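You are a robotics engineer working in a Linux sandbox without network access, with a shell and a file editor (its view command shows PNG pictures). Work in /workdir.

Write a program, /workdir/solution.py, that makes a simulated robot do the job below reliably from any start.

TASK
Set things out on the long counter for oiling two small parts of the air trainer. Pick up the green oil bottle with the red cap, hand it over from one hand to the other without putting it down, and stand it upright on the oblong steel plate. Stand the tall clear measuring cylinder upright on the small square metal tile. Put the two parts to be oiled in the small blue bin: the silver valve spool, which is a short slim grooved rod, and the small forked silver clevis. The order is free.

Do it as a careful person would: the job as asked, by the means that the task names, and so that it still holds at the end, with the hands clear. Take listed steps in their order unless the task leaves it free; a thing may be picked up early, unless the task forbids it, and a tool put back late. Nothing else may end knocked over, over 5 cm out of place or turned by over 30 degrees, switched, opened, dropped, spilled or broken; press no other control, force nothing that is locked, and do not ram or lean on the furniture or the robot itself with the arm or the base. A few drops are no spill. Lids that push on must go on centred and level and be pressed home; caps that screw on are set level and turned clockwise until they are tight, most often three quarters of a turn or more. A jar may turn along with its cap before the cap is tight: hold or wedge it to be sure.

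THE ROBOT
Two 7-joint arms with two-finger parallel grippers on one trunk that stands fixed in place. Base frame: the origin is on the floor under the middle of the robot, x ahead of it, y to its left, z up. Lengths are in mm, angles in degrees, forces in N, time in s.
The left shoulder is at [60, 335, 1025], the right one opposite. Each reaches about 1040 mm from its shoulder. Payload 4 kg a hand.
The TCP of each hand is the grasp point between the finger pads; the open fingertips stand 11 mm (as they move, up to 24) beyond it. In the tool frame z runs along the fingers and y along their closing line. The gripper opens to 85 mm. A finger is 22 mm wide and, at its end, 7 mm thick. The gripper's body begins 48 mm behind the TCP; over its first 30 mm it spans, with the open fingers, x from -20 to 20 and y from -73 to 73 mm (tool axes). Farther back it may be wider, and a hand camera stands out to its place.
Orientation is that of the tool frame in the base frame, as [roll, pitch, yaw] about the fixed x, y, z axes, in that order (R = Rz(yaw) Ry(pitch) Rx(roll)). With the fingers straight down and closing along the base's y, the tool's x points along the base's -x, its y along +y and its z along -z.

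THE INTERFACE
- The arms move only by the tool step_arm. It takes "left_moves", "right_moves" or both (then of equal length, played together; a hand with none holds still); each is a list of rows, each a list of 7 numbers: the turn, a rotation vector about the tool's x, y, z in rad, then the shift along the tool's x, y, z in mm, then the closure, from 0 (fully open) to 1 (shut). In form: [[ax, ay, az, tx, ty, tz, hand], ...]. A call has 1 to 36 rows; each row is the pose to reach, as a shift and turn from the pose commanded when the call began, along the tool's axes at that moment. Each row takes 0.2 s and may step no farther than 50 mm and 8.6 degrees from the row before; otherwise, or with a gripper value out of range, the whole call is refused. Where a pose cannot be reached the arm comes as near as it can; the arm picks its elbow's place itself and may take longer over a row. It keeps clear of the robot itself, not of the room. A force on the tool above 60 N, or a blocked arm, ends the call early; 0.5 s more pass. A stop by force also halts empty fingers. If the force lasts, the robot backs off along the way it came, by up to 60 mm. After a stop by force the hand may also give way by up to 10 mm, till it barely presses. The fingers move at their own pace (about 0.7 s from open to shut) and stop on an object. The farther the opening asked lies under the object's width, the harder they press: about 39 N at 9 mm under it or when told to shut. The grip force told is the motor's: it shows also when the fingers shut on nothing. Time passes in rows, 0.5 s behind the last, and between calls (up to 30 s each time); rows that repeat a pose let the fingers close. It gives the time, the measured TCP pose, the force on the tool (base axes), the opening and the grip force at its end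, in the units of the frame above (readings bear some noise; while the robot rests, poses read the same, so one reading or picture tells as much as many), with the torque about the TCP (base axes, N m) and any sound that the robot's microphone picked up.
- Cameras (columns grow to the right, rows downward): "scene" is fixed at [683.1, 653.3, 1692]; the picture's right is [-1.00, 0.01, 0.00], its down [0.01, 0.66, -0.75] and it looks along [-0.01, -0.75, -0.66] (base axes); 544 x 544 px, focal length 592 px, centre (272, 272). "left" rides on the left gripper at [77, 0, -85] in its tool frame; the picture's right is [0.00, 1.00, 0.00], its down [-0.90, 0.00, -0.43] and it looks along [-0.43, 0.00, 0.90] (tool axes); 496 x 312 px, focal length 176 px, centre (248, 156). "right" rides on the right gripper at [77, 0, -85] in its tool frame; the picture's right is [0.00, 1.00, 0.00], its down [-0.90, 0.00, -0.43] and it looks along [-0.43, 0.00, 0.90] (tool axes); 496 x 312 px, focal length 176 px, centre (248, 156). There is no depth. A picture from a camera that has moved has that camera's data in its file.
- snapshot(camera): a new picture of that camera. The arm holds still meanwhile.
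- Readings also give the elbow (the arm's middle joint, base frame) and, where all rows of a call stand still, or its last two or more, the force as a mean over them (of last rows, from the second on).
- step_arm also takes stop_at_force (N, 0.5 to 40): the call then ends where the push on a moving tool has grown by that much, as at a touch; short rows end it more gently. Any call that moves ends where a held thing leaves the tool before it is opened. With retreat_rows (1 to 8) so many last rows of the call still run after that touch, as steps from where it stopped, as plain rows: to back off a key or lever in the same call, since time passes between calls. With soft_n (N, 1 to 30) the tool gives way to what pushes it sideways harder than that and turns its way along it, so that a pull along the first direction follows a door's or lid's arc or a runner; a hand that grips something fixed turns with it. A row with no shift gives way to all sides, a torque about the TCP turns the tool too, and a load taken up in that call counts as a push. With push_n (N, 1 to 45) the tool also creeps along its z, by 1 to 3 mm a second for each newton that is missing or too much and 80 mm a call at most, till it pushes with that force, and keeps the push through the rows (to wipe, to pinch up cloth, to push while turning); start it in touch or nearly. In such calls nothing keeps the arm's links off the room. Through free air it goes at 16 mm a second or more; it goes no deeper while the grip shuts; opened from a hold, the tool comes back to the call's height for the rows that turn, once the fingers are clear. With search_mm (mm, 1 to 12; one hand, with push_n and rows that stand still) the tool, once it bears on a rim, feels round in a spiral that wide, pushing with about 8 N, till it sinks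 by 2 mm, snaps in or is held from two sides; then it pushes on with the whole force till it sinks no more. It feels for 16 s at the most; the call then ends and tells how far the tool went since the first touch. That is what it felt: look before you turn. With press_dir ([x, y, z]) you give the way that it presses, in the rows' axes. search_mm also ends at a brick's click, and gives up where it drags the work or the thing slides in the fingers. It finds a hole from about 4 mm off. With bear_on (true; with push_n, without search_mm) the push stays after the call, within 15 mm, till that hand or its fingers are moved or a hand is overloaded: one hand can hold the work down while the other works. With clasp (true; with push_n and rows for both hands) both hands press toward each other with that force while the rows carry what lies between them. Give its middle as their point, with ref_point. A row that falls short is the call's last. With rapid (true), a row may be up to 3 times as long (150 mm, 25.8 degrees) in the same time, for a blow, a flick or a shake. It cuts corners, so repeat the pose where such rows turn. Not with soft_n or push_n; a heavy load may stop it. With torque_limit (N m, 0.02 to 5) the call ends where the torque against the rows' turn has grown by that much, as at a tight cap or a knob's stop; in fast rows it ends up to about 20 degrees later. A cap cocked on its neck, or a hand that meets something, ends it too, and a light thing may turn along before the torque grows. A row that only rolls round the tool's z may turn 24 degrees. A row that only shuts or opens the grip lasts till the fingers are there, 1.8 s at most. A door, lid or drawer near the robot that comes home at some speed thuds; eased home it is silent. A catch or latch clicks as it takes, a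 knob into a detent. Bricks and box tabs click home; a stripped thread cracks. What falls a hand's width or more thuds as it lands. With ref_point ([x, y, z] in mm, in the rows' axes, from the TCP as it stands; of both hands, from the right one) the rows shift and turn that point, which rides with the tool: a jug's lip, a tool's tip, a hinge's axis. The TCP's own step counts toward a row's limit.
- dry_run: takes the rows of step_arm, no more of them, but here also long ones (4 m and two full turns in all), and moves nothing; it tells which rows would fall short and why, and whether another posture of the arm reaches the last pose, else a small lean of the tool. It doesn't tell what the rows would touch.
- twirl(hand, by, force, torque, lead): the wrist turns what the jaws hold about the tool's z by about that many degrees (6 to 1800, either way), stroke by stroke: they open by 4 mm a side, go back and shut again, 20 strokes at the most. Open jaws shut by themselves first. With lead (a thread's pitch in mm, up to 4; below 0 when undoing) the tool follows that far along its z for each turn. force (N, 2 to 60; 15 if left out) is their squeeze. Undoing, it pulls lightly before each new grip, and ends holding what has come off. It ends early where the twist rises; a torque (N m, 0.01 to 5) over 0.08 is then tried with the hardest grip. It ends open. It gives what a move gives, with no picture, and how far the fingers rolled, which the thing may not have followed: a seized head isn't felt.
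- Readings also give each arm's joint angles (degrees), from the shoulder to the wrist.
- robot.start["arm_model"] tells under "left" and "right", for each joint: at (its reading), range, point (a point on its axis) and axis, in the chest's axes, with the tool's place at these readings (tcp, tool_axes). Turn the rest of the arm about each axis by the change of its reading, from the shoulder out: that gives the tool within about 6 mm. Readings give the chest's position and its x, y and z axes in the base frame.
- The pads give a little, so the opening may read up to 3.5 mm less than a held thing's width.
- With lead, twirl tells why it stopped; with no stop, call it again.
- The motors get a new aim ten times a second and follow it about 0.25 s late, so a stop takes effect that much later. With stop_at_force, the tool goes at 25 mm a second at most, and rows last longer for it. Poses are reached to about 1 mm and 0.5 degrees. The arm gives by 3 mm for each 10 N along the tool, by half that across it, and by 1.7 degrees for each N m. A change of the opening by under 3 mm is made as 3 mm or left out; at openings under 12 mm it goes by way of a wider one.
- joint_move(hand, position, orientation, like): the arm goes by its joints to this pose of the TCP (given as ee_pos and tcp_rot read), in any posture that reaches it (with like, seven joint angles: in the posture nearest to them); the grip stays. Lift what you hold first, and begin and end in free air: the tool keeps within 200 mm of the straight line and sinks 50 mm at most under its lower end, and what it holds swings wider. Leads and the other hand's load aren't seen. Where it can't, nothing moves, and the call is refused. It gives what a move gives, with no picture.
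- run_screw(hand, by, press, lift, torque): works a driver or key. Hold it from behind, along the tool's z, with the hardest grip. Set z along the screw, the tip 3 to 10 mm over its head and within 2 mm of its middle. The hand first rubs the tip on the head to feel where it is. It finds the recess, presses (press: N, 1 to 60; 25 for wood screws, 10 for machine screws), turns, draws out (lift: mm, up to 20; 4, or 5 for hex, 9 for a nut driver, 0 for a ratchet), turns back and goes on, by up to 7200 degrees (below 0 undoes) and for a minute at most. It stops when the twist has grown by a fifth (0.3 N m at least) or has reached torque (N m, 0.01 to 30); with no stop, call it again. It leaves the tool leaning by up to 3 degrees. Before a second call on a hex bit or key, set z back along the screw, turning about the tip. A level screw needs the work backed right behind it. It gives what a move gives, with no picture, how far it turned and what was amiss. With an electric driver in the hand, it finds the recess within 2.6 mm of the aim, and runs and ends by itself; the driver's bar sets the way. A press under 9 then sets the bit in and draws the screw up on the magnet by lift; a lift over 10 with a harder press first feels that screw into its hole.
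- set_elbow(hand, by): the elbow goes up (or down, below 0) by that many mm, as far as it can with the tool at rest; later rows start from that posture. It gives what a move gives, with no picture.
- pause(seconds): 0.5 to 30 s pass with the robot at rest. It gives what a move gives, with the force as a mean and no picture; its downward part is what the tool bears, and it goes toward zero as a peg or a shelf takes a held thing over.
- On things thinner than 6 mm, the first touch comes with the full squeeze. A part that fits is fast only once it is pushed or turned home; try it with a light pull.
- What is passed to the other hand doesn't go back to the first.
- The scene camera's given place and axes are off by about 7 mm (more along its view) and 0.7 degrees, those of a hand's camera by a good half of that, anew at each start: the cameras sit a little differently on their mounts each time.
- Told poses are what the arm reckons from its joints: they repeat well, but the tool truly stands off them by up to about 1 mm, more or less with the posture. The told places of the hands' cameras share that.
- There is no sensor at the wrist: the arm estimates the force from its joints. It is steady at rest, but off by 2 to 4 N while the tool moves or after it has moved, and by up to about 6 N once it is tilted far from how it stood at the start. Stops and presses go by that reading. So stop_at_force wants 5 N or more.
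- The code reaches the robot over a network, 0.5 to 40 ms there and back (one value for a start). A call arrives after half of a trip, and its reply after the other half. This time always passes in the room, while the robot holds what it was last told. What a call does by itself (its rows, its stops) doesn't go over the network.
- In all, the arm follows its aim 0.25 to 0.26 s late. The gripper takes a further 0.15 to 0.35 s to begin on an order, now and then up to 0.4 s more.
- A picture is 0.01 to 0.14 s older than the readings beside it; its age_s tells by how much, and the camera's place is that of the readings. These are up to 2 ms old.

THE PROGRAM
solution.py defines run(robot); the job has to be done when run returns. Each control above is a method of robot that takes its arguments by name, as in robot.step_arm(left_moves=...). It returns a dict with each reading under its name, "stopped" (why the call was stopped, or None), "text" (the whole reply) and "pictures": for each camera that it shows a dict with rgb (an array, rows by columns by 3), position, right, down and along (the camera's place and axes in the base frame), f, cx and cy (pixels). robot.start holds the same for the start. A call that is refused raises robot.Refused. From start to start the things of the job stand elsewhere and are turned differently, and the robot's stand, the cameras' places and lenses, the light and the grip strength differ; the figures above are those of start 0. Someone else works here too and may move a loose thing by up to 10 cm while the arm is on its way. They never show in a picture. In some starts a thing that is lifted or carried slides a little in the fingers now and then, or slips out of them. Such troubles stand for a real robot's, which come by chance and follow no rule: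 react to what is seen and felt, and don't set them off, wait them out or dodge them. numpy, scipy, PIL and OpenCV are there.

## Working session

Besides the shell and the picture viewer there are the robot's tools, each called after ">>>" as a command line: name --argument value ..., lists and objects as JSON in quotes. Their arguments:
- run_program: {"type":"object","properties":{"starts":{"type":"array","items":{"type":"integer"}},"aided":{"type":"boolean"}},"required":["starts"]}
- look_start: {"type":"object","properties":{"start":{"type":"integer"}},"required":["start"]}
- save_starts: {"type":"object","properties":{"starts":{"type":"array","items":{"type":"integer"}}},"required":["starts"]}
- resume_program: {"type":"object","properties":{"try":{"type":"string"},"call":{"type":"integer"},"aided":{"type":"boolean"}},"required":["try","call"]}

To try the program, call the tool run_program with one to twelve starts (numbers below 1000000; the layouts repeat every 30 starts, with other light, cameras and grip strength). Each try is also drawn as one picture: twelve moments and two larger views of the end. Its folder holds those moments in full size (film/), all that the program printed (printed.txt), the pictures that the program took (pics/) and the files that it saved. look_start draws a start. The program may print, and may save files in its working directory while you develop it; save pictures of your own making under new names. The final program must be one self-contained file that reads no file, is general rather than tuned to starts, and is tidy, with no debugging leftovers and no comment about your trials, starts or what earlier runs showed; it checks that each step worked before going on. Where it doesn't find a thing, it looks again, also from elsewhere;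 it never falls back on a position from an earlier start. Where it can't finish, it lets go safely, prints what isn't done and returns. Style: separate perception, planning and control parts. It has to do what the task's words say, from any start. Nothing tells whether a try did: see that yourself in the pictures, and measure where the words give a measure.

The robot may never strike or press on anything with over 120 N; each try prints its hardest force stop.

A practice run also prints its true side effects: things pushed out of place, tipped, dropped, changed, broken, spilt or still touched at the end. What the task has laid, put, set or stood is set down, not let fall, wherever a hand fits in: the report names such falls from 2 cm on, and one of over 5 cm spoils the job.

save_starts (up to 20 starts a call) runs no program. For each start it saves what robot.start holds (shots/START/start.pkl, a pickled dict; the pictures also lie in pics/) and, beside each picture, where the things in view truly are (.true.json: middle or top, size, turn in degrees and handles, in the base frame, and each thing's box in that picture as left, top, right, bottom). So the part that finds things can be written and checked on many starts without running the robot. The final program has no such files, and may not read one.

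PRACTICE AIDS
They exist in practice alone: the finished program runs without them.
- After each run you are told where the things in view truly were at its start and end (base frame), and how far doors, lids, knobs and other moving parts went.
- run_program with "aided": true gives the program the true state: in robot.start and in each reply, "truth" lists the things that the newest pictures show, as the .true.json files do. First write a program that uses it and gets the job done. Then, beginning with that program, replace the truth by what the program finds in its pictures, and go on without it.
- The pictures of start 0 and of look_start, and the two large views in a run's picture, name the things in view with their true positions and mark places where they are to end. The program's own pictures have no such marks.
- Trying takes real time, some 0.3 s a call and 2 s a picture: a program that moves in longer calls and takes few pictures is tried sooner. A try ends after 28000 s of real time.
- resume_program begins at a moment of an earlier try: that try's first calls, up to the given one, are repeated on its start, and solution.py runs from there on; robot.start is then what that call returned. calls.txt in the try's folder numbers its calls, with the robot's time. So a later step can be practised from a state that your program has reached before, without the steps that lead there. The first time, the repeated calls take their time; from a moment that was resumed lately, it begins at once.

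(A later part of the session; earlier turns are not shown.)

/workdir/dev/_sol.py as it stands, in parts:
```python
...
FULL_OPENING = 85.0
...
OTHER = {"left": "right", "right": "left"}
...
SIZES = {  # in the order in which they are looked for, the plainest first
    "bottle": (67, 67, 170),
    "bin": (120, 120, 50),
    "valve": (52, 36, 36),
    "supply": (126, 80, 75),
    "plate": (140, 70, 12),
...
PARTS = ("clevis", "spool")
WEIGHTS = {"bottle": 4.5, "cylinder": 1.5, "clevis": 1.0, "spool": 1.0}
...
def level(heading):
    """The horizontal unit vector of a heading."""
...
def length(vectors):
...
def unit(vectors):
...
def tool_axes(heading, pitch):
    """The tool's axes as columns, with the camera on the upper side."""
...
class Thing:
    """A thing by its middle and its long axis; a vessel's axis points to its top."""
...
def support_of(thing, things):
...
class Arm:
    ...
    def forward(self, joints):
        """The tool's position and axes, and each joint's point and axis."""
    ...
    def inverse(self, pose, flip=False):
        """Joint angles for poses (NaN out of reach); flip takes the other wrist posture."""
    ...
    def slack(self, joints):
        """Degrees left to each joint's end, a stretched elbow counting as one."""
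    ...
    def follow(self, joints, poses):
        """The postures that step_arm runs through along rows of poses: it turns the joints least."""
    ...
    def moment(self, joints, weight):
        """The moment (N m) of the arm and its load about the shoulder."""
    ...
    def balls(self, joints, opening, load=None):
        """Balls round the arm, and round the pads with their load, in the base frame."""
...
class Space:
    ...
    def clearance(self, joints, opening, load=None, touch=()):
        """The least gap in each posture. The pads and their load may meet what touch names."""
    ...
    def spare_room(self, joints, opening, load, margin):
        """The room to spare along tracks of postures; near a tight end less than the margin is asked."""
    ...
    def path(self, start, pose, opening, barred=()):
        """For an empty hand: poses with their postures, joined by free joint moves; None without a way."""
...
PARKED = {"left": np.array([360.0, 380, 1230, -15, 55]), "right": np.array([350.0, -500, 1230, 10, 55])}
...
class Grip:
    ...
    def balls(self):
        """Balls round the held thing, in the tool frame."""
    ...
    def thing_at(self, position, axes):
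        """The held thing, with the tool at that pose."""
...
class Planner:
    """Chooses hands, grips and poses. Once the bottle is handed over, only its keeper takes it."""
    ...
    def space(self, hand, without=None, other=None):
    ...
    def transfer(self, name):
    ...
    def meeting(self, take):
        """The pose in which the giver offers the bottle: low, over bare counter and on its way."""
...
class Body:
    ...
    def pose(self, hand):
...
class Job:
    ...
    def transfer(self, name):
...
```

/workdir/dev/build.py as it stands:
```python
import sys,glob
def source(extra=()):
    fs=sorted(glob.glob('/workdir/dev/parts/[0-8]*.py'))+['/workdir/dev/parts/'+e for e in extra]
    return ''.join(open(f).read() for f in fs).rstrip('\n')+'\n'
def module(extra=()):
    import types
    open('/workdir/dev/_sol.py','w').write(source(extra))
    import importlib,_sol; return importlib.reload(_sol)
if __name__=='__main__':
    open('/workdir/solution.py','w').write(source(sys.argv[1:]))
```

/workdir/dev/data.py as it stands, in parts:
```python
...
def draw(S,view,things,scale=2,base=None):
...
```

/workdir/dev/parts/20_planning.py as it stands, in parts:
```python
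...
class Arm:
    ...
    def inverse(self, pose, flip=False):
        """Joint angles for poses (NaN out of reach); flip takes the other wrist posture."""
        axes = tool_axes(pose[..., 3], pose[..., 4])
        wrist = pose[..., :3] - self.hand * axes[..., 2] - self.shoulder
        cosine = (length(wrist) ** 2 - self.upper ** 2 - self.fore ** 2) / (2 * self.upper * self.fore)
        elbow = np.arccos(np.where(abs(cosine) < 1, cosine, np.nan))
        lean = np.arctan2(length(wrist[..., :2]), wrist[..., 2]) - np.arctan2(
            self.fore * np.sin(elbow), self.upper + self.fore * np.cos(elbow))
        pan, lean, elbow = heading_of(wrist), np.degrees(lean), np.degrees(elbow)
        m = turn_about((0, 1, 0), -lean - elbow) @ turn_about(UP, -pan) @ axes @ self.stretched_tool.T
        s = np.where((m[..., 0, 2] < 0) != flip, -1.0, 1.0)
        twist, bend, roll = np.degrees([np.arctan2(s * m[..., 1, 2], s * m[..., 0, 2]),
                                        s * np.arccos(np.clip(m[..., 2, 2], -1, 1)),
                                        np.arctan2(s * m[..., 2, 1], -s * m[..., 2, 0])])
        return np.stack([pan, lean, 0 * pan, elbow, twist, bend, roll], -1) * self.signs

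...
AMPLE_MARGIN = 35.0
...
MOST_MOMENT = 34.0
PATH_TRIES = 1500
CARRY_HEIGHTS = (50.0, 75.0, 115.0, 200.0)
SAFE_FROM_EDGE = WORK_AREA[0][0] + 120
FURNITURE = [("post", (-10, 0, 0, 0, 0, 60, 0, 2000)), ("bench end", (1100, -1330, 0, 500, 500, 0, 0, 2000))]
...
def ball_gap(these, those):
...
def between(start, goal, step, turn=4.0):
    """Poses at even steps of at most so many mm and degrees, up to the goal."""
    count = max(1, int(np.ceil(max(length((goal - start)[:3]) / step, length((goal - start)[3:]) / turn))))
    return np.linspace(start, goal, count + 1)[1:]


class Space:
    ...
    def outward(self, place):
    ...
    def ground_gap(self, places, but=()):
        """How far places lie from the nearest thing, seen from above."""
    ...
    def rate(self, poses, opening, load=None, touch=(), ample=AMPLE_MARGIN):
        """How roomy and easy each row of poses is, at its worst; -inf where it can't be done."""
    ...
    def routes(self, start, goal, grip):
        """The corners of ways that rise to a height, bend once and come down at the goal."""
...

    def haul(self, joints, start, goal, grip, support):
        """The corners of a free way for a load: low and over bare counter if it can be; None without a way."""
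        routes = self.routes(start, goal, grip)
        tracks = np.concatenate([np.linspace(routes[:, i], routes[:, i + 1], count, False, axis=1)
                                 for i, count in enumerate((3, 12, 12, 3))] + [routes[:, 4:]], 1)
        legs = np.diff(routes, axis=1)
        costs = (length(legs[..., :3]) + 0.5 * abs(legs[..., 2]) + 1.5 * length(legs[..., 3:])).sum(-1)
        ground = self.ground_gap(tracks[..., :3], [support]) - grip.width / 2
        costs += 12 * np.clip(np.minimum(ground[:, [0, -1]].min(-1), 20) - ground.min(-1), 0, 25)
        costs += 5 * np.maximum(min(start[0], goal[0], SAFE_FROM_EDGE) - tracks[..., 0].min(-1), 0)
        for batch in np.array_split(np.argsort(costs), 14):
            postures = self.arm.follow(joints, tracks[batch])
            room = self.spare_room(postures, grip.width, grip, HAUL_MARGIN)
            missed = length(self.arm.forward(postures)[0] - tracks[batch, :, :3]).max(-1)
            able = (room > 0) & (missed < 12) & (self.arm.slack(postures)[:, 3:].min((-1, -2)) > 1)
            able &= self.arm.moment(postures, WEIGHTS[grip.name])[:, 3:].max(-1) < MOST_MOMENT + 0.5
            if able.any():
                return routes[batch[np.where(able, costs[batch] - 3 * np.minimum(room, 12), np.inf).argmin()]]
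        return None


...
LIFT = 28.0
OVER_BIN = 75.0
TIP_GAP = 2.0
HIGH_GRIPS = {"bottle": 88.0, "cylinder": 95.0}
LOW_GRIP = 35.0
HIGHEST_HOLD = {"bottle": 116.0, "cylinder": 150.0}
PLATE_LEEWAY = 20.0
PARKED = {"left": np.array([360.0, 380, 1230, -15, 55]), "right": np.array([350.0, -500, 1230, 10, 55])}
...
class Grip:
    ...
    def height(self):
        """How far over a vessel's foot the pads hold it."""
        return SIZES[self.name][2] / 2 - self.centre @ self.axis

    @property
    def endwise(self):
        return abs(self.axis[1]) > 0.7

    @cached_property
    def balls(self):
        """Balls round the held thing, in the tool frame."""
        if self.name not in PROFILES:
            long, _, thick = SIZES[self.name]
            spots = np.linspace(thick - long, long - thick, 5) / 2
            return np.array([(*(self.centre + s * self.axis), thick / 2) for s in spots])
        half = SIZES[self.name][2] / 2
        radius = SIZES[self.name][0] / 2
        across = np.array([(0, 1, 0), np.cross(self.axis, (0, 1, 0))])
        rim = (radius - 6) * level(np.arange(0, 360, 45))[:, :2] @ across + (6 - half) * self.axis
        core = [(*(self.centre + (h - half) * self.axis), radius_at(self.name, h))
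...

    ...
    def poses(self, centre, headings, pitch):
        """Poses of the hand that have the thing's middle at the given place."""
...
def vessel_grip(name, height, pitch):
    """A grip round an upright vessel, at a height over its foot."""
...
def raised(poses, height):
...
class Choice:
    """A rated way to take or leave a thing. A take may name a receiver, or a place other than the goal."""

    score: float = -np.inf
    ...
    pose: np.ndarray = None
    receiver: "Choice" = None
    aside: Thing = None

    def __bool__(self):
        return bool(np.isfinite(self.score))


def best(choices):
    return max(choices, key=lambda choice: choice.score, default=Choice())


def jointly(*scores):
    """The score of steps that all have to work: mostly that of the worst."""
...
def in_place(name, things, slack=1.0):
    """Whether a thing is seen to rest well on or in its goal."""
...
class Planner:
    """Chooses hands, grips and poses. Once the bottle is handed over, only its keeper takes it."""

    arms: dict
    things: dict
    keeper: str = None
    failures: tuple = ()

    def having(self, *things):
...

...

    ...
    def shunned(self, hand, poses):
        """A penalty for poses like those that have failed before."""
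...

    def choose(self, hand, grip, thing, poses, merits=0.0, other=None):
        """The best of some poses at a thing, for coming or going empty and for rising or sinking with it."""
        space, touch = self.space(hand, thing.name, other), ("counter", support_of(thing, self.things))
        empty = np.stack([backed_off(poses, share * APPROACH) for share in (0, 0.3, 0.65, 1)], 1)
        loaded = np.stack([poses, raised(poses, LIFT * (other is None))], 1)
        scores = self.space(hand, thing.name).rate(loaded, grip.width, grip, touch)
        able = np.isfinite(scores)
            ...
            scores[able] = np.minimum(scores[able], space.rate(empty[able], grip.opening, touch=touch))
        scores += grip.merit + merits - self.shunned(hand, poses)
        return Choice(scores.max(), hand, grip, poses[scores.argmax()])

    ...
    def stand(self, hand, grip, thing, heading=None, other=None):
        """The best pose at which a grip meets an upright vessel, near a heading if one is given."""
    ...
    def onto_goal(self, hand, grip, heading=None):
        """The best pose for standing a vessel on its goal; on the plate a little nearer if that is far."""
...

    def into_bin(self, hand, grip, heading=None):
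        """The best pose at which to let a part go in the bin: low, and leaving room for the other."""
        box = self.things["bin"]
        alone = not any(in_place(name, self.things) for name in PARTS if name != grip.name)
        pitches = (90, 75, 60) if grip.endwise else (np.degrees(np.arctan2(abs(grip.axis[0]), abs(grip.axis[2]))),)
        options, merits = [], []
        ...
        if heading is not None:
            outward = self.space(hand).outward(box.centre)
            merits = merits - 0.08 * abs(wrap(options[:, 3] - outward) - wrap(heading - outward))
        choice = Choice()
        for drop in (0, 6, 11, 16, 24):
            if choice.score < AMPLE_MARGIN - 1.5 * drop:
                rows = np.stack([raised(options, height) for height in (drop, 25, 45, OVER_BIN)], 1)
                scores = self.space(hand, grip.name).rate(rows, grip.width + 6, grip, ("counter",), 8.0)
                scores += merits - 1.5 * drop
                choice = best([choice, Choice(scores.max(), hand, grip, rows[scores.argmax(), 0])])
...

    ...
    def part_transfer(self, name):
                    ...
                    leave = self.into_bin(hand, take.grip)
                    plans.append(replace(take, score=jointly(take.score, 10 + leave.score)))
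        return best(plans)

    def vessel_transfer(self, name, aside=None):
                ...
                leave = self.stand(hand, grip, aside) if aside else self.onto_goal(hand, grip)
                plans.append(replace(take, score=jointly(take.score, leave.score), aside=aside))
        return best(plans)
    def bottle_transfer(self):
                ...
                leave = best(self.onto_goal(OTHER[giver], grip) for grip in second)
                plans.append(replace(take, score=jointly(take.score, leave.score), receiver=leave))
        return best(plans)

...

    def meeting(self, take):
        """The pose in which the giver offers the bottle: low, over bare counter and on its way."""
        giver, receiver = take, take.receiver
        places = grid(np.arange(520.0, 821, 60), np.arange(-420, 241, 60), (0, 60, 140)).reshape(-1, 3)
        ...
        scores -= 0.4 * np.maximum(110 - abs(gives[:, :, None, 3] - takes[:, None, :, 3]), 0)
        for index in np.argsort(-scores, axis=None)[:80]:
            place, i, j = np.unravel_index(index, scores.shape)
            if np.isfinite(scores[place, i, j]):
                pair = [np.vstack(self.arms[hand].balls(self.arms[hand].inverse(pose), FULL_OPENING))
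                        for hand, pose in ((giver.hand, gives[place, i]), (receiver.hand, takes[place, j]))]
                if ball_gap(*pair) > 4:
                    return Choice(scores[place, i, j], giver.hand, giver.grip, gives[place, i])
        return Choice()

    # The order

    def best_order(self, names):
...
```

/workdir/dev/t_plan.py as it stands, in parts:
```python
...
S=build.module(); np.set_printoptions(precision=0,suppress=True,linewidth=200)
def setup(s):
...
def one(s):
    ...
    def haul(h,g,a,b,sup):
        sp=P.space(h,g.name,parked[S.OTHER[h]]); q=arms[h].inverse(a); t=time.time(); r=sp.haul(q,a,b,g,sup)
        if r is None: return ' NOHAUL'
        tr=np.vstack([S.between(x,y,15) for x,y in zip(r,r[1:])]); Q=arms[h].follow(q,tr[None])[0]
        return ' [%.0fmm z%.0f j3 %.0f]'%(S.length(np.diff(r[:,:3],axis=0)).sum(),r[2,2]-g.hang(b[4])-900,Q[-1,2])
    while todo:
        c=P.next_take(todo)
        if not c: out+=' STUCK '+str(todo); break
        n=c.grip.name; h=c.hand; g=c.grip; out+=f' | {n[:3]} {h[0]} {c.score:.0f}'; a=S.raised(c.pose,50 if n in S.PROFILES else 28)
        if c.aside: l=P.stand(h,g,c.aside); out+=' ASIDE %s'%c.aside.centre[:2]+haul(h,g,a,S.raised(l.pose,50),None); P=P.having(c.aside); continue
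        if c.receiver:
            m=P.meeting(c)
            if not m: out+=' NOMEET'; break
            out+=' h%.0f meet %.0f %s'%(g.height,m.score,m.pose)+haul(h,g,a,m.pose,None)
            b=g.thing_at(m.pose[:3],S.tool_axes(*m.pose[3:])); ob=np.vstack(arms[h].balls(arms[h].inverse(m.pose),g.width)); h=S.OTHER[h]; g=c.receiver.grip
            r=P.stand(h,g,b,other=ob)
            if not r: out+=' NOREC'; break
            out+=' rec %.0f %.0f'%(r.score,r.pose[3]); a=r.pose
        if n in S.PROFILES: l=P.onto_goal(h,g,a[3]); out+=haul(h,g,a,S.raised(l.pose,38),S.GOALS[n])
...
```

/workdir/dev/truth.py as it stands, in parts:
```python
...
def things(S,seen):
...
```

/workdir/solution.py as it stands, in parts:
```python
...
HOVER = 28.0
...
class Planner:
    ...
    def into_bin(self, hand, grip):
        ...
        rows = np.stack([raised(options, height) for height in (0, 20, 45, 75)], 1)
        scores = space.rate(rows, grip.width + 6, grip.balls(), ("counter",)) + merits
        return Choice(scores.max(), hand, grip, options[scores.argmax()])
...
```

```bash
cd /workdir/dev; python3 - <<'E'
p='parts/20_planning.py'; s=open(p).read()
def rep(a,b):
    global s
    assert s.count(a)==1,(s.count(a),a); s=s.replace(a,b)
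rep('''HIGHEST_HOLD = {"bottle": 116.0, "cylinder": 150.0}
''','''GRIP_SPACING = HIGH_GRIPS["bottle"] - LOW_GRIP
HIGHEST_HOLD = {"bottle": 126.0, "cylinder": 152.0}
LIFTING_REACH = 910.0
DROP_COSTS = {0: 0, 6: 9, 11: 17, 16: 32, 24: 70}
''')
rep('''    """Chooses hands, grips and poses. Once the bottle is handed over, only its keeper takes it."""

    arms: dict
    things: dict
    keeper: str = None
''','''    """Chooses hands, grips and poses. Once the bottle is handed over, only its keeper takes it."""

    arms: dict
    things: dict
    giver: str = None
    keeper: str = None
''')
rep('''    def choose(self, hand, grip, thing, poses, merits=0.0, other=None):
''','''    def draw(self, hand, thing):
        """The change of pose that draws a far bottle along the counter to where the arm can lift it."""
        spoke = (self.arms[hand].shoulder - thing.centre) * (1, 1, 0)
        needed = thing is self.things.get("bottle") and support_of(thing, self.things) == "counter"
        return np.append(needed * max(length(spoke) - LIFTING_REACH, 0) * unit(spoke), (0, 0))

    def choose(self, hand, grip, thing, poses, merits=0.0, other=None):
''')
rep('''        loaded = np.stack([poses, raised(poses, LIFT * (other is None))], 1)
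''','''        draw = self.draw(hand, thing)
        if length(draw) > LONGEST_DRAW:
            return Choice()
        loaded = np.stack([poses, raised(poses, LIFT * (other is None))], 1) + draw
''')
rep("DROP_COSTS = {","LONGEST_DRAW = 95.0\nDROP_COSTS = {")
rep("scores += grip.merit + merits - self.shunned(hand, poses)","scores += grip.merit + merits - 0.25 * length(draw) - self.shunned(hand, poses)")
rep('''        for drop in (0, 6, 11, 16, 24):
            if choice.score < AMPLE_MARGIN - 1.5 * drop:''','''        for drop, cost in DROP_COSTS.items():
            if choice.score < AMPLE_MARGIN - cost:''')
rep("scores += merits - 1.5 * drop","scores += merits - cost")
rep('''                plans.append(replace(take, score=jointly(take.score, leave.score), receiver=leave))
''','''                score = jointly(take.score, leave.score) + 30 * (giver == self.giver)
                plans.append(replace(take, score=score, receiver=leave))
''')
rep('''    # The order
''','''    def take_over(self, hand, held, bottle, other):
        """The best way to take the bottle above or below the grip in which the other hand holds it."""
        below = min(LOW_GRIP, held.height - GRIP_SPACING + 3)
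        above = max(HIGH_GRIPS["bottle"], held.height + GRIP_SPACING - 3)
        plans = []
        for height, pitch in product((below, above), (4, 10, 14, 18, 22)):
            grip = vessel_grip("bottle", height, pitch)
            take = 18 < height < HIGHEST_HOLD["bottle"] - 6 and self.stand(hand, grip, bottle, other=other)
            if take:
                plans.append(replace(take, score=jointly(take.score + 12, self.onto_goal(hand, grip).score)))
        return best(plans)

    # The order
''')
rep('''    def haul(self, joints, start, goal, grip, support):
        """The corners of a free way for a load: low and over bare counter if it can be; None without a way."""''','''    def haul(self, joints, start, goal, grip, support):
        """Poses along a free way for a load: low and over bare counter if it can be; None without a way."""''')
rep('''                return routes[batch[np.where(able, costs[batch] - 3 * np.minimum(room, 12), np.inf).argmin()]]
        return None
''','''                route = routes[batch[np.where(able, costs[batch] - 3 * np.minimum(room, 12), np.inf).argmin()]]
                return np.vstack([between(a, b, CARRY_STEP) for a, b in zip(route, route[1:]) if length(b - a) > 0])
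        return None

    def stage(self, poses, grip):
        """How many poses to go before the next look: few where a slipping vessel would sweep a thing along."""
        if grip.name in PARTS:
            return 16
        near = self.ground_gap(poses[:8, :3]) < grip.width / 2 + 3
        moving = length((poses[:8] - poses[0])[:, :2]) > 1
        return min(8, 3 + np.append(near & moving, True).argmax()) if (near & moving).any() else 8
''')
rep("PATH_TRIES = 1500\n","PATH_TRIES = 1500\nCARRY_STEP = 12.0\n")
rep('''    count = max(1, int(np.ceil(max(length((goal - start)[:3]) / step, length((goal - start)[3:]) / turn))))
''','''    count = max(1, int(np.ceil(max(length((goal - start)[:3]) / step, length((goal - start)[3:]) / turn))))
''')
open(p,'w').write(s)

p='t_plan.py'; s=open(p).read()
rep("tr=np.vstack([S.between(x,y,15) for x,y in zip(r,r[1:])]); Q","tr=r; Q")
rep("r[2,2]-g.hang","r[:,2].max()-g.hang")
rep("a=S.raised(c.pose,50 if n in S.PROFILES else 28)","d=P.draw(h,P.things[n]); a=S.raised(c.pose+d,28); out+=' DRAW%.0f'%S.length(d) if S.length(d) else ''")
rep("h=S.OTHER[h]; g=c.receiver.grip\n            r=P.stand(h,g,b,other=ob)","h=S.OTHER[h]\n            r=P.take_over(h,g,b,ob); g=r.grip")
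rep("out+=' rec %.0f %.0f'%(r.score,r.pose[3])","out+=' rec %.0f %.0f p%.0f'%(r.score,r.pose[3],r.pose[4])")
rep("' [%.0fmm z%.0f j3 %.0f]'%","' [%.0f z%.0f]'%"); rep(",Q[-1,2])",")")
rep("meet %.0f %s'%(g.height,m.score,m.pose)","meet %.0f'%(g.height,m.score)")
open(p,'w').write(s)
E
export OMP_NUM_THREADS=1 OPENBLAS_NUM_THREADS=1; time python3 t_plan.py 2>&1 | tail -40
```

```text
0:  | bot l 18 h88 meet 16 [89 z50] rec 8 64 p14 [688 z200] | cyl r 30 [582 z50] | cle r 35 drop -0 [251 z78] | spo l -0 drop 11 [400 z103] 7s
1:  | bot l 7 DRAW32 h88 meet 21 [66 z50] rec 8 75 p18 [208 z50] | cyl r 36 [266 z50] | cle l 17 drop 6 [488 z84] | spo l -0 drop 11 [190 z102] 6s
2:  | bot r 8 ASIDE [ 755. -140.] [639 z75] | bot l 8 h88 meet 15 [132 z50] rec 7 67 p18 [418 z50] | cyl r 31 [115 z50] | cle r 27 drop 11 [307 z89] | spo l -3 drop 11 [270 z103] 16s
3:  | bot l 6 DRAW35 h88 meet 20 [167 z50] rec 7 49 p18 NOHAUL | cyl r 34 [626 z50] | cle r 34 drop 0 [409 z78] | spo l -36 drop 24 [205 z102] 8s
4:  | bot l -3 DRAW74 h88 meet 20 [118 z50] rec 9 64 p18 [174 z50] | cyl l 32 [387 z50] | cle l 22 drop -0 [187 z78] | spo l 1 drop 6 [256 z102] 6s
5:  | bot l 18 h88 meet 20 [61 z50] rec 12 93 p18 [296 z50] | cyl l 36 [600 z50] | cle l 35 drop -0 [199 z78] | spo l 0 drop 11 [314 z103] 7s
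6:  | cyl l 36 [609 z50] | bot r 10 h88 meet 19 [226 z50] rec 12 -68 p22 [152 z50] | cle l 35 drop -0 [155 z78] | spo l -0 drop 11 [445 z103] 6s
7:  | bot r 17 h88 meet 23 [123 z50] rec 14 -47 p18 [151 z50] | cyl l 34 [274 z50] | cle l 34 drop -0 [175 z78] | spo l 13 drop 6 [358 z102] 6s
8:  | bot r -2 h35 meet 13 [356 z50] rec 5 -47 p22 [214 z50] | cyl r 36 [285 z50] | cle l 26 drop 0 [231 z78] | spo l -16 drop 16 [399 z103] 5s
9:  | cle l 31 drop -0 [213 z78] | cyl l 36 [218 z50] | bot l 9 DRAW24 h88 meet 18 [180 z50] rec 8 76 p18 [204 z50] | spo l 4 drop 6 [209 z102] 9s
10:  | bot r 2 h35 meet 10 [335 z50] rec 10 -79 p22 [496 z115] | cyl l 36 [180 z50] | cle r 34 drop 0 [460 z78] | spo l -2 drop 11 [347 z103] 6s
11:  | cyl l 36 [324 z50] | cle l 32 drop 0 [366 z78] | bot r 14 h88 meet 11 [441 z50] rec 11 -31 p18 [213 z50] | spo l -2 drop 11 [293 z103] 6s
12:  | cle r 35 drop -0 [458 z78] | cyl l 33 [226 z50] | bot l 18 h88 meet 15 [62 z50] rec 7 56 p18 [439 z50] | spo l -0 drop 11 [544 z201] 9s
13:  | bot r 19 h88 meet 23 [462 z200] rec 16 -91 p18 [102 z50] | cyl l 36 [609 z50] | cle l 35 drop -0 [167 z78] | spo l -2 drop 11 [476 z103] 9s
14:  | cyl l 35 [406 z50] | cle l 31 drop 0 [195 z78] | bot l 19 h88 meet 18 [251 z50] rec 9 66 p18 [164 z50] | spo l 5 drop 11 [238 z115] 6s
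15:  | cyl r 33 [339 z50] | bot l 7 DRAW34 h88 meet 21 [85 z50] rec 9 63 p18 [205 z50] | cle l 28 drop 11 [345 z89] | spo l -42 drop 24 [242 z102] 7s
16:  | cyl l 32 [293 z50] | bot l 14 h88 meet 16 [355 z50] rec 10 93 p18 [176 z50] | cle l 34 drop 0 [244 z78] | spo l 3 drop 11 [223 z101] 6s
17:  | cle l 34 drop 0 [209 z78] | bot r 14 h88 meet 12 [237 z50] rec 13 -42 p18 [143 z50] | cyl l 28 [109 z50] | spo l 0 drop 11 [469 z103] 8s
18:  | cyl l 36 [421 z50] | bot r 15 h88 meet 22 [166 z50] rec 11 -54 p18 [115 z50] | cle r 34 drop 6 [320 z84] | spo l 5 drop 11 [235 z115] 7s
19:  | bot r 15 h88 meet 18 [98 z50] rec 15 -94 p18 [324 z50] | cyl r 35 [639 z50] | cle r 35 drop -0 [276 z78] | spo l 2 drop 11 [418 z101] 6s
real	1m16.787s
user	2m17.289s
sys	0m6.621s
```

```bash
cd /workdir/dev; export OMP_NUM_THREADS=1 OPENBLAS_NUM_THREADS=1; cat > /tmp/a.py <<'E'
import sys; sys.path.insert(0,'/workdir/dev')
from t_plan import *
for s in (3,0):
    arms,T=setup(s); P=S.Planner(arms,T)
    print({n:t.centre[:2] for n,t in T.items()})
    c=P.transfer('bottle'); m=P.meeting(c); g=c.grip; h=c.hand
    b=g.thing_at(m.pose[:3],S.tool_axes(*m.pose[3:])); ob=np.vstack(arms[h].balls(arms[h].inverse(m.pose),g.width)); h=S.OTHER[h]
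    r=P.take_over(h,g,b,ob); g=r.grip; l=P.onto_goal(h,g,r.pose[3]); print(m.pose,r.pose,l.pose,l.score)
    sp=P.space(h,'bottle',np.vstack(arms['left'].balls(arms['left'].inverse(S.PARKED['left']),85)))
    routes=sp.routes(r.pose,S.raised(l.pose,38),g); q=arms[h].inverse(r.pose); print(q, arms[h].inverse(l.pose))
    tracks = np.concatenate([np.linspace(routes[:, i], routes[:, i + 1], count, False, axis=1) for i, count in enumerate((3, 12, 12, 3))] + [routes[:, 4:]], 1)
    Q=arms[h].follow(q,tracks); room=sp.spare_room(Q,g.width,g,12); miss=S.length(arms[h].forward(Q)[0]-tracks[...,:3]).max(-1); sl=arms[h].slack(Q)[:,3:].min((-1,-2))
    print((room>0).sum(),(miss<12).sum(),(sl>1).sum(),len(room)); i=room.argmax(); print(room[i],miss[i],sl[i]); print(Q[i][::3])
    print(sp.clearance(Q[i],g.width,g)); print(sp.clearance(arms[h].inverse(tracks[i]),g.width,g))
E
python3 /tmp/a.py
```

```text
{'bottle': array([ 494., -510.]), 'plate': array([ 736., -282.]), 'cylinder': array([ 694., -413.]), 'tile': array([871., -58.]), 'spool': array([780., 189.]), 'clevis': array([ 543., -280.]), 'bin': array([592., 115.]), 'supply': array([780., 189.]), 'valve': array([ 780., -611.])}
[ 579. -359. 1038.  -50.   22.] [ 579. -361.  985.   49.   18.] [ 735. -282.  947.  -18.   18.] 7.226515076169514
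[-38.  38.   0. 113. -84.  73. 149.] [ 20.  44.  -0. 112. -47. -54.  18.]
206 324 0 324
26.058543129019654 0.30265680186957344 -63.45874802515755
[[ -38.   38.    0.  113.  -83.   73.  149.]
 [ -37.   22.    1.  104.  -77.   78.  124.]
 [ -33.   20.   -0.  107.  -83.   68.  123.]
 [ -29.   19.   -2.  109.  -91.   58.  124.]
 [ -24.   18.   -3.  110. -100.   47.  126.]
 [ -17.   18.   -5.  110. -112.   37.  131.]
 [  -7.   16.   -2.  113. -138.   26.  148.]
 [  15.   16.   14.  113. -175.   21.  171.]
 [  41.   21.   37.  110. -208.   18.  191.]
 [  62.   34.   65.  104. -238.    8.  203.]
 [  43.   42.   34.  112. -222.   35.  182.]]
[45. 58. 59. 63. 63. 63. 61. 57. 55. 53. 53. 53. 55. 58. 62. 63. 63. 63. 63. 63. 63. 63. 63. 63. 63. 63. 63. 63. 58. 54. 38.]
[45. 57. 59. 63. 63. 63. 61. 57. 55. 54. 53. 54. 56. 59. 63. 63. 63. 63. 63. 63. 63. 63. 63. 63. 63. 63. 63. 63. 60. 55. 38.]
{'bottle': array([ 477., -425.]), 'plate': array([ 858., -147.]), 'cylinder': array([ 646., -442.]), 'tile': array([902.,  62.]), 'spool': array([827., 270.]), 'clevis': array([ 540., -170.]), 'bin': array([473.,  41.]), 'supply': array([827., 270.]), 'valve': array([ 827., -530.])}
[ 519. -359. 1038.  -50.   22.] [ 520. -361.  985.   64.   14.] [ 857. -147.  947.   13.   14.] 1.726736481487368
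[-43.  43.   0. 107. -69.  86. 151.] [ 13.  53.  -0.  92.   0. -41.   0.]
210 319 49 324
26.007582797185705 1.633571530639977 -52.41364220167165
[[ -43.   43.    0.  107.  -69.   86.  151.]
 [ -43.   27.   -0.  100.  -69.   94.  130.]
 [ -36.   16.   -2.  118.  -83.   76.  133.]
 [ -24.    7.   -9.  131. -108.   55.  139.]
 [  -5.    4.  -20.  134. -162.   35.  169.]
 [  23.   12.  -22.  126. -227.   44.  215.]
 [  15.   17.  -19.  118. -217.   37.  211.]
 [  10.   23.  -18.  109. -209.   31.  209.]
 [   5.   30.  -18.   97. -203.   25.  208.]
 [   3.   37.  -17.   84. -200.   17.  209.]
 [  -1.   52.  -24.   91. -189.   38.  205.]]
[50. 60. 63. 63. 63. 63. 63. 63. 63. 63. 63. 63. 63. 63. 63. 63. 63. 63. 63. 63. 63. 63. 63. 63. 63. 63. 63. 63. 63. 63. 38.]
[50. 60. 62. 63. 63. 63. 63. 63. 63. 63. 63. 63. 63. 63. 63. 63. 63. 63. 63. 63. 63. 63. 63. 63. 63. 63. 63. 63. 63. 63. 38.]
```

```bash
cd /workdir/dev; python3 - <<'E'
p='parts/20_planning.py'; s=open(p).read()
def rep(a,b):
    global s
    assert s.count(a)==1,(s.count(a),a); s=s.replace(a,b)
rep('''        """Joint angles for poses (NaN out of reach); flip takes the other wrist posture."""''',
'''        """Joint angles for poses (NaN out of reach). The wrist rather bends up for a low pitch, unless flipped."""''')
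rep('''        s = np.where((m[..., 0, 2] < 0) != flip, -1.0, 1.0)
''','''        bias = np.clip((38 - pose[..., 4]) / 10, -0.7, 0.7) * length(m[..., :2, 2])
        s = np.where((m[..., 0, 2] < bias) != flip, -1.0, 1.0)
''')
rep('''    """A rated way to take or leave a thing. A take may name a receiver, or a place other than the goal."""
''','''    """A rated way to take or leave a thing. A take names how it is left, and a place if that isn't the goal."""
''')
rep('''    receiver: "Choice" = None
''','''    leave: "Choice" = None
''')
rep('''        return bool(np.isfinite(self.score))
''','''        return bool(np.isfinite(self.score))

    @property
    def thing(self):
        return self.grip.thing_at(self.pose[:3], tool_axes(*self.pose[3:]))
''')
rep("score=score, receiver=leave","score=score, leave=leave")
rep("score=jointly(take.score, 10 + leave.score))","score=jointly(take.score, 10 + leave.score), leave=leave)")
rep("score=jointly(take.score, leave.score), aside=aside","score=jointly(take.score, leave.score), leave=leave, aside=aside")
rep("giver, receiver = take, take.receiver","giver, receiver = take, take.leave")
rep('''        alone = not any(in_place(name, self.things) for name in PARTS if name != grip.name)
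''','''        alone = grip.name == "spool" and not in_place("clevis", self.things)
        space = (self if grip.name == "spool" else self.with_spool_in_bin).space(hand, grip.name)
''')
rep("scores = self.space(hand, grip.name).rate(rows, grip.width + 6,","scores = space.rate(rows, grip.width + 6,")
rep("outward = self.space(hand).outward(box.centre)","outward = space.outward(box.centre)")
rep('''    def into_bin(self, hand, grip, heading=None):
''','''    @cached_property
    def with_spool_in_bin(self):
        """The state in which the spool, the more awkward part, lies where it is best laid."""
        take = "spool" in self.things and not in_place("spool", self.things) and self.part_transfer("spool")
        if not take:
            return self
        spool = take.leave.thing
        return self.having(Thing("spool", np.append(spool.centre[:2], self.things["bin"].seat + 8), level(spool.yaw)))

    def into_bin(self, hand, grip, heading=None):
''')
rep('''        for index in np.argsort(-scores, axis=None)[:80]:
            place, i, j = np.unravel_index(index, scores.shape)
            if np.isfinite(scores[place, i, j]):
                pair = [np.vstack(self.arms[hand].balls(self.arms[hand].inverse(pose), FULL_OPENING))
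                        for hand, pose in ((giver.hand, gives[place, i]), (receiver.hand, takes[place, j]))]
                if ball_gap(*pair) > 4:
                    return Choice(scores[place, i, j], giver.hand, giver.grip, gives[place, i])
        return Choice()
''','''        plans = {}
        for index in np.argsort(-scores, axis=None)[:200]:
            place, i, j = np.unravel_index(index, scores.shape)
            score, give, get = scores[place, i, j], gives[place, i], takes[place, j]
            if len(plans) == MEETINGS_TRIED or score <= best(plans.values()).score:
                break
            pair = [np.vstack(self.arms[hand].balls(self.arms[hand].inverse(pose), FULL_OPENING))
                    for hand, pose in ((giver.hand, give), (receiver.hand, get))]
            if place not in plans and ball_gap(*pair) > 4:
                score -= self.detour(giver, start, give) + self.detour(receiver, get, raised(receiver.pose, HOVER))
                plans[place] = Choice(score, giver.hand, giver.grip, give)
        return best(plans.values())
''')
rep('''    def meeting(self, take):
''','''    def detour(self, side, start, goal):
        """A penalty for a way of the bottle that is roundabout or high."""
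        space = self.space(side.hand, "bottle")
        poses = space.haul(space.arm.inverse(start), start, goal, side.grip, "plate")
        if poses is None:
            return 100.0
        return 0.08 * max(length(np.diff(poses[:, :3], axis=0)).sum() - length((goal - start)[:3]) - 25, 0)

    def meeting(self, take, start):
''')
rep("OVER_BIN = 75.0\n","OVER_BIN = 75.0\nHOVER = CARRY_HEIGHTS[0] - SIZES[\"plate\"][2]\nMEETINGS_TRIED = 10\n")
open(p,'w').write(s)
p='t_plan.py'; s=open(p).read()
rep("if c.receiver:","if c.leave.hand!=h:"); rep("P.meeting(c)","P.meeting(c,a)")
open(p,'w').write(s)
E
export OMP_NUM_THREADS=1 OPENBLAS_NUM_THREADS=1; time python3 t_plan.py 2>&1 | tail -40
```

```text
0:  | bot l 18 h88 meet 16 [89 z50] rec 11 71 p18 [388 z50] | cyl r 30 [582 z50] | cle r 17 drop 6 [221 z84] | spo l 1 drop 6 [401 z102] 12s
1:  | bot l 7 DRAW32 h88 meet 21 [66 z50] rec 9 75 p18 [208 z50] | cyl r 36 [266 z50] | cle l 10 drop 11 [475 z89] | spo l 0 drop 6 [177 z101] 9s
2:  | bot r 8 ASIDE [ 755. -140.] [639 z75] | bot l 8 h88 meet 15 [132 z50] rec 7 67 p18 [418 z50] | cyl r 31 [115 z50] | cle l 24 drop 6 [291 z84] | spo l -2 drop 11 NOHAUL 23s
3:  | cle l 11 drop 6 [383 z84] | bot l 6 DRAW35 h88 meet 20 [167 z50] rec 8 57 p18 [169 z50] | cyl r 34 [626 z50] | spo l -0 drop 6 [185 z101] 9s
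4:  | bot l -3 DRAW74 h88 meet 20 [118 z50] rec 10 64 p18 [174 z50] | cyl l 32 [387 z50] | cle l 21 drop 6 [172 z84] | spo l 1 drop 11 [248 z102] 7s
5:  | bot l 18 h88 meet 20 [62 z50] rec 15 93 p18 [296 z50] | cle l 20 drop 6 [180 z84] | cyl l 36 [600 z50] | spo l 1 drop 6 [300 z102] 10s
6:  | cyl l 36 [609 z50] | bot r 10 h88 meet 19 [226 z50] rec 11 -90 p22 [150 z50] | cle l 19 drop 6 [178 z84] | spo l 0 drop 6 [431 z103] 11s
7:  | bot r 17 h88 meet 23 [123 z50] rec 13 -47 p18 [151 z50] | cyl l 34 [274 z50] | cle l 18 drop 6 [169 z84] | spo l 17 drop 6 [374 z102] 11s
8:  | bot r -3 h35 meet 13 [354 z50] rec 5 -47 p22 [214 z50] | cle r 20 drop 11 [248 z89] | cyl r 36 [285 z50] | spo l -2 drop 11 [376 z102] 8s
9:  | cyl l 36 [233 z50] | bot l 9 DRAW24 h88 meet 18 [180 z50] rec 9 76 p18 [204 z50] | cle l -10 drop 16 [220 z94] | spo l 5 drop 11 [214 z101] 11s
10:  | bot r 2 h35 meet 8 [486 z50] rec 5 -27 p22 [101 z50] | cle r 17 drop 11 [449 z89] | cyl l 36 [180 z50] | spo l -2 drop 11 [312 z103] 9s
11:  | cyl l 36 [324 z50] | bot r 14 h88 meet 11 [434 z50] rec 11 -31 p18 [213 z50] | cle l 10 drop 6 [335 z84] | spo l -2 drop 11 [271 z102] 9s
12:  | cyl l 33 [226 z50] | bot l 18 h88 meet 15 [63 z50] rec 11 71 p18 [471 z50] | cle r 15 drop 11 [424 z89] | spo l 0 drop 11 [284 z102] 12s
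13:  | bot r 19 h88 meet 21 [184 z75] rec 16 -91 p18 [102 z50] | cyl l 36 [609 z50] | cle l 20 drop 6 [158 z84] | spo l -1 drop 6 [483 z103] 12s
14:  | cyl l 35 [406 z50] | bot l 19 h88 meet 18 [251 z50] rec 10 66 p18 [164 z50] | cle r 8 drop 6 [202 z84] | spo l 6 drop 6 [219 z115] 10s
15:  | cyl r 33 [339 z50] | bot l 7 DRAW34 h88 meet 21 [85 z50] rec 10 63 p18 [205 z50] | cle l 20 drop 0 [336 z78] | spo l -8 drop 16 [142 z100] 8s
16:  | cle r 12 drop 6 [260 z84] | cyl l 32 [293 z50] | bot l 14 h88 meet 16 [83 z50] rec 10 86 p18 [384 z50] | spo l 3 drop 6 [199 z101] 10s
17:  | bot r 14 h88 meet 12 [237 z50] rec 12 -42 p18 [143 z50] | cyl l 28 [109 z50] | cle r 20 drop 11 [233 z89] | spo l 0 drop 6 [448 z102] 13s
18:  | cyl l 36 [421 z50] | bot r 15 h88 meet 22 [166 z50] rec 11 -54 p18 [115 z50] | cle l 13 drop 11 [303 z89] | spo l 6 drop 11 [196 z101] 13s
19:  | bot r 15 h88 meet 18 [98 z50] rec 14 -94 p18 [324 z50] | cyl r 35 [639 z50] | cle l -3 drop 16 [274 z94] | spo l 3 drop 6 [402 z101] 11s
real	1m54.494s
user	3m25.540s
sys	0m6.944s
```

```bash
cd /workdir/dev; export OMP_NUM_THREADS=1 OPENBLAS_NUM_THREADS=1; python3 - <<'E'
p='t_plan.py'; s=open(p).read()
s=s.replace("        if r is None: return ' NOHAUL'\n","""        if r is None:
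            routes=sp.routes(a,b,g); tracks = np.concatenate([np.linspace(routes[:, i], routes[:, i + 1], count, False, axis=1) for i, count in enumerate((3, 12, 12, 3))] + [routes[:, 4:]], 1)
            Q=arms[h].follow(q,tracks); room=sp.spare_room(Q,g.width,g,12); miss=S.length(arms[h].forward(Q)[0]-tracks[...,:3]).max(-1); sl=arms[h].slack(Q)[:,3:].min((-1,-2)); mo=arms[h].moment(Q,S.WEIGHTS[g.name])[:,3:].max(-1)
            print(a,b,q,arms[h].inverse(b),(room>0).sum(),(miss<12).sum(),(sl>1).sum(),(mo<34.5).sum(),len(room)); i=room.argmax(); print(room[i],miss[i],sl[i],mo[i]); print(Q[i][::3]); print(sp.clearance(Q[i],g.width,g))
            return ' NOHAUL'
""")
open(p,'w').write(s)
E
python3 t_plan.py 2
```

```text
2:  | bot r 8 ASIDE [ 755. -140.] [639 z75] | bot l 8 h88 meet 15 [132 z50] rec 7 67 p18 [418 z50] | cyl r 31 [115 z50] | cle l 24 drop 6 [291 z84] | spo l -2 drop 11 NOHAUL 27s
```

```bash
cd /workdir/dev; export OMP_NUM_THREADS=1 OPENBLAS_NUM_THREADS=1; python3 -c "
from t_plan import *
print(one(2))"
```

```text
[ 899.  270. 1025.    0.   50.] [ 655.  186. 1010.  235.   90.] [ 5. 51. -0. 43.  5. 46. -7.] [ 14.  45.  -0.  46.   0.  89. 111.] 12 145 116 324 324
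6.15111997990482 82.61653037076205 -18.248170110029996 31.24986838146163
[[  5.  51.  -0.  43.   5.  46.  -7.]
 [  5.  51.  -0.  43.   5.  46.  -7.]
 [  7.  55.  -4.  35.   4.  56.  -0.]
 [ 10.  62.  -7.  18.   3.  70.   6.]
 [ 14.  64.  -9.  11.   3.  80.  12.]
 [ 14.  64. -11.  11.   4.  80.  15.]
 [ 11.  64. -17.  11.   6.  80.  39.]
 [ 11.  61. -20.  11.   9.  92.  61.]
 [ 11.  61. -21.  15.  13. 104.  85.]
 [  5.  47. -24.  45.  17.  91. 103.]
 [  5.  47. -24.  45.  17.  91. 103.]]
[18. 18. 18. 18. 25. 23. 21. 18. 20. 30. 48. 63. 63. 63. 63. 63. 63. 63. 63. 63. 62. 63. 63. 32. 35. 36. 38. 44. 44. 44. 44.]
2:  | bot r 8 ASIDE [ 755. -140.] [639 z75] | bot l 8 h88 meet 15 [132 z50] rec 7 67 p18 [418 z50] | cyl r 31 [115 z50] | cle l 24 drop 6 [291 z84] | spo l -2 drop 11 NOHAUL 28s
```

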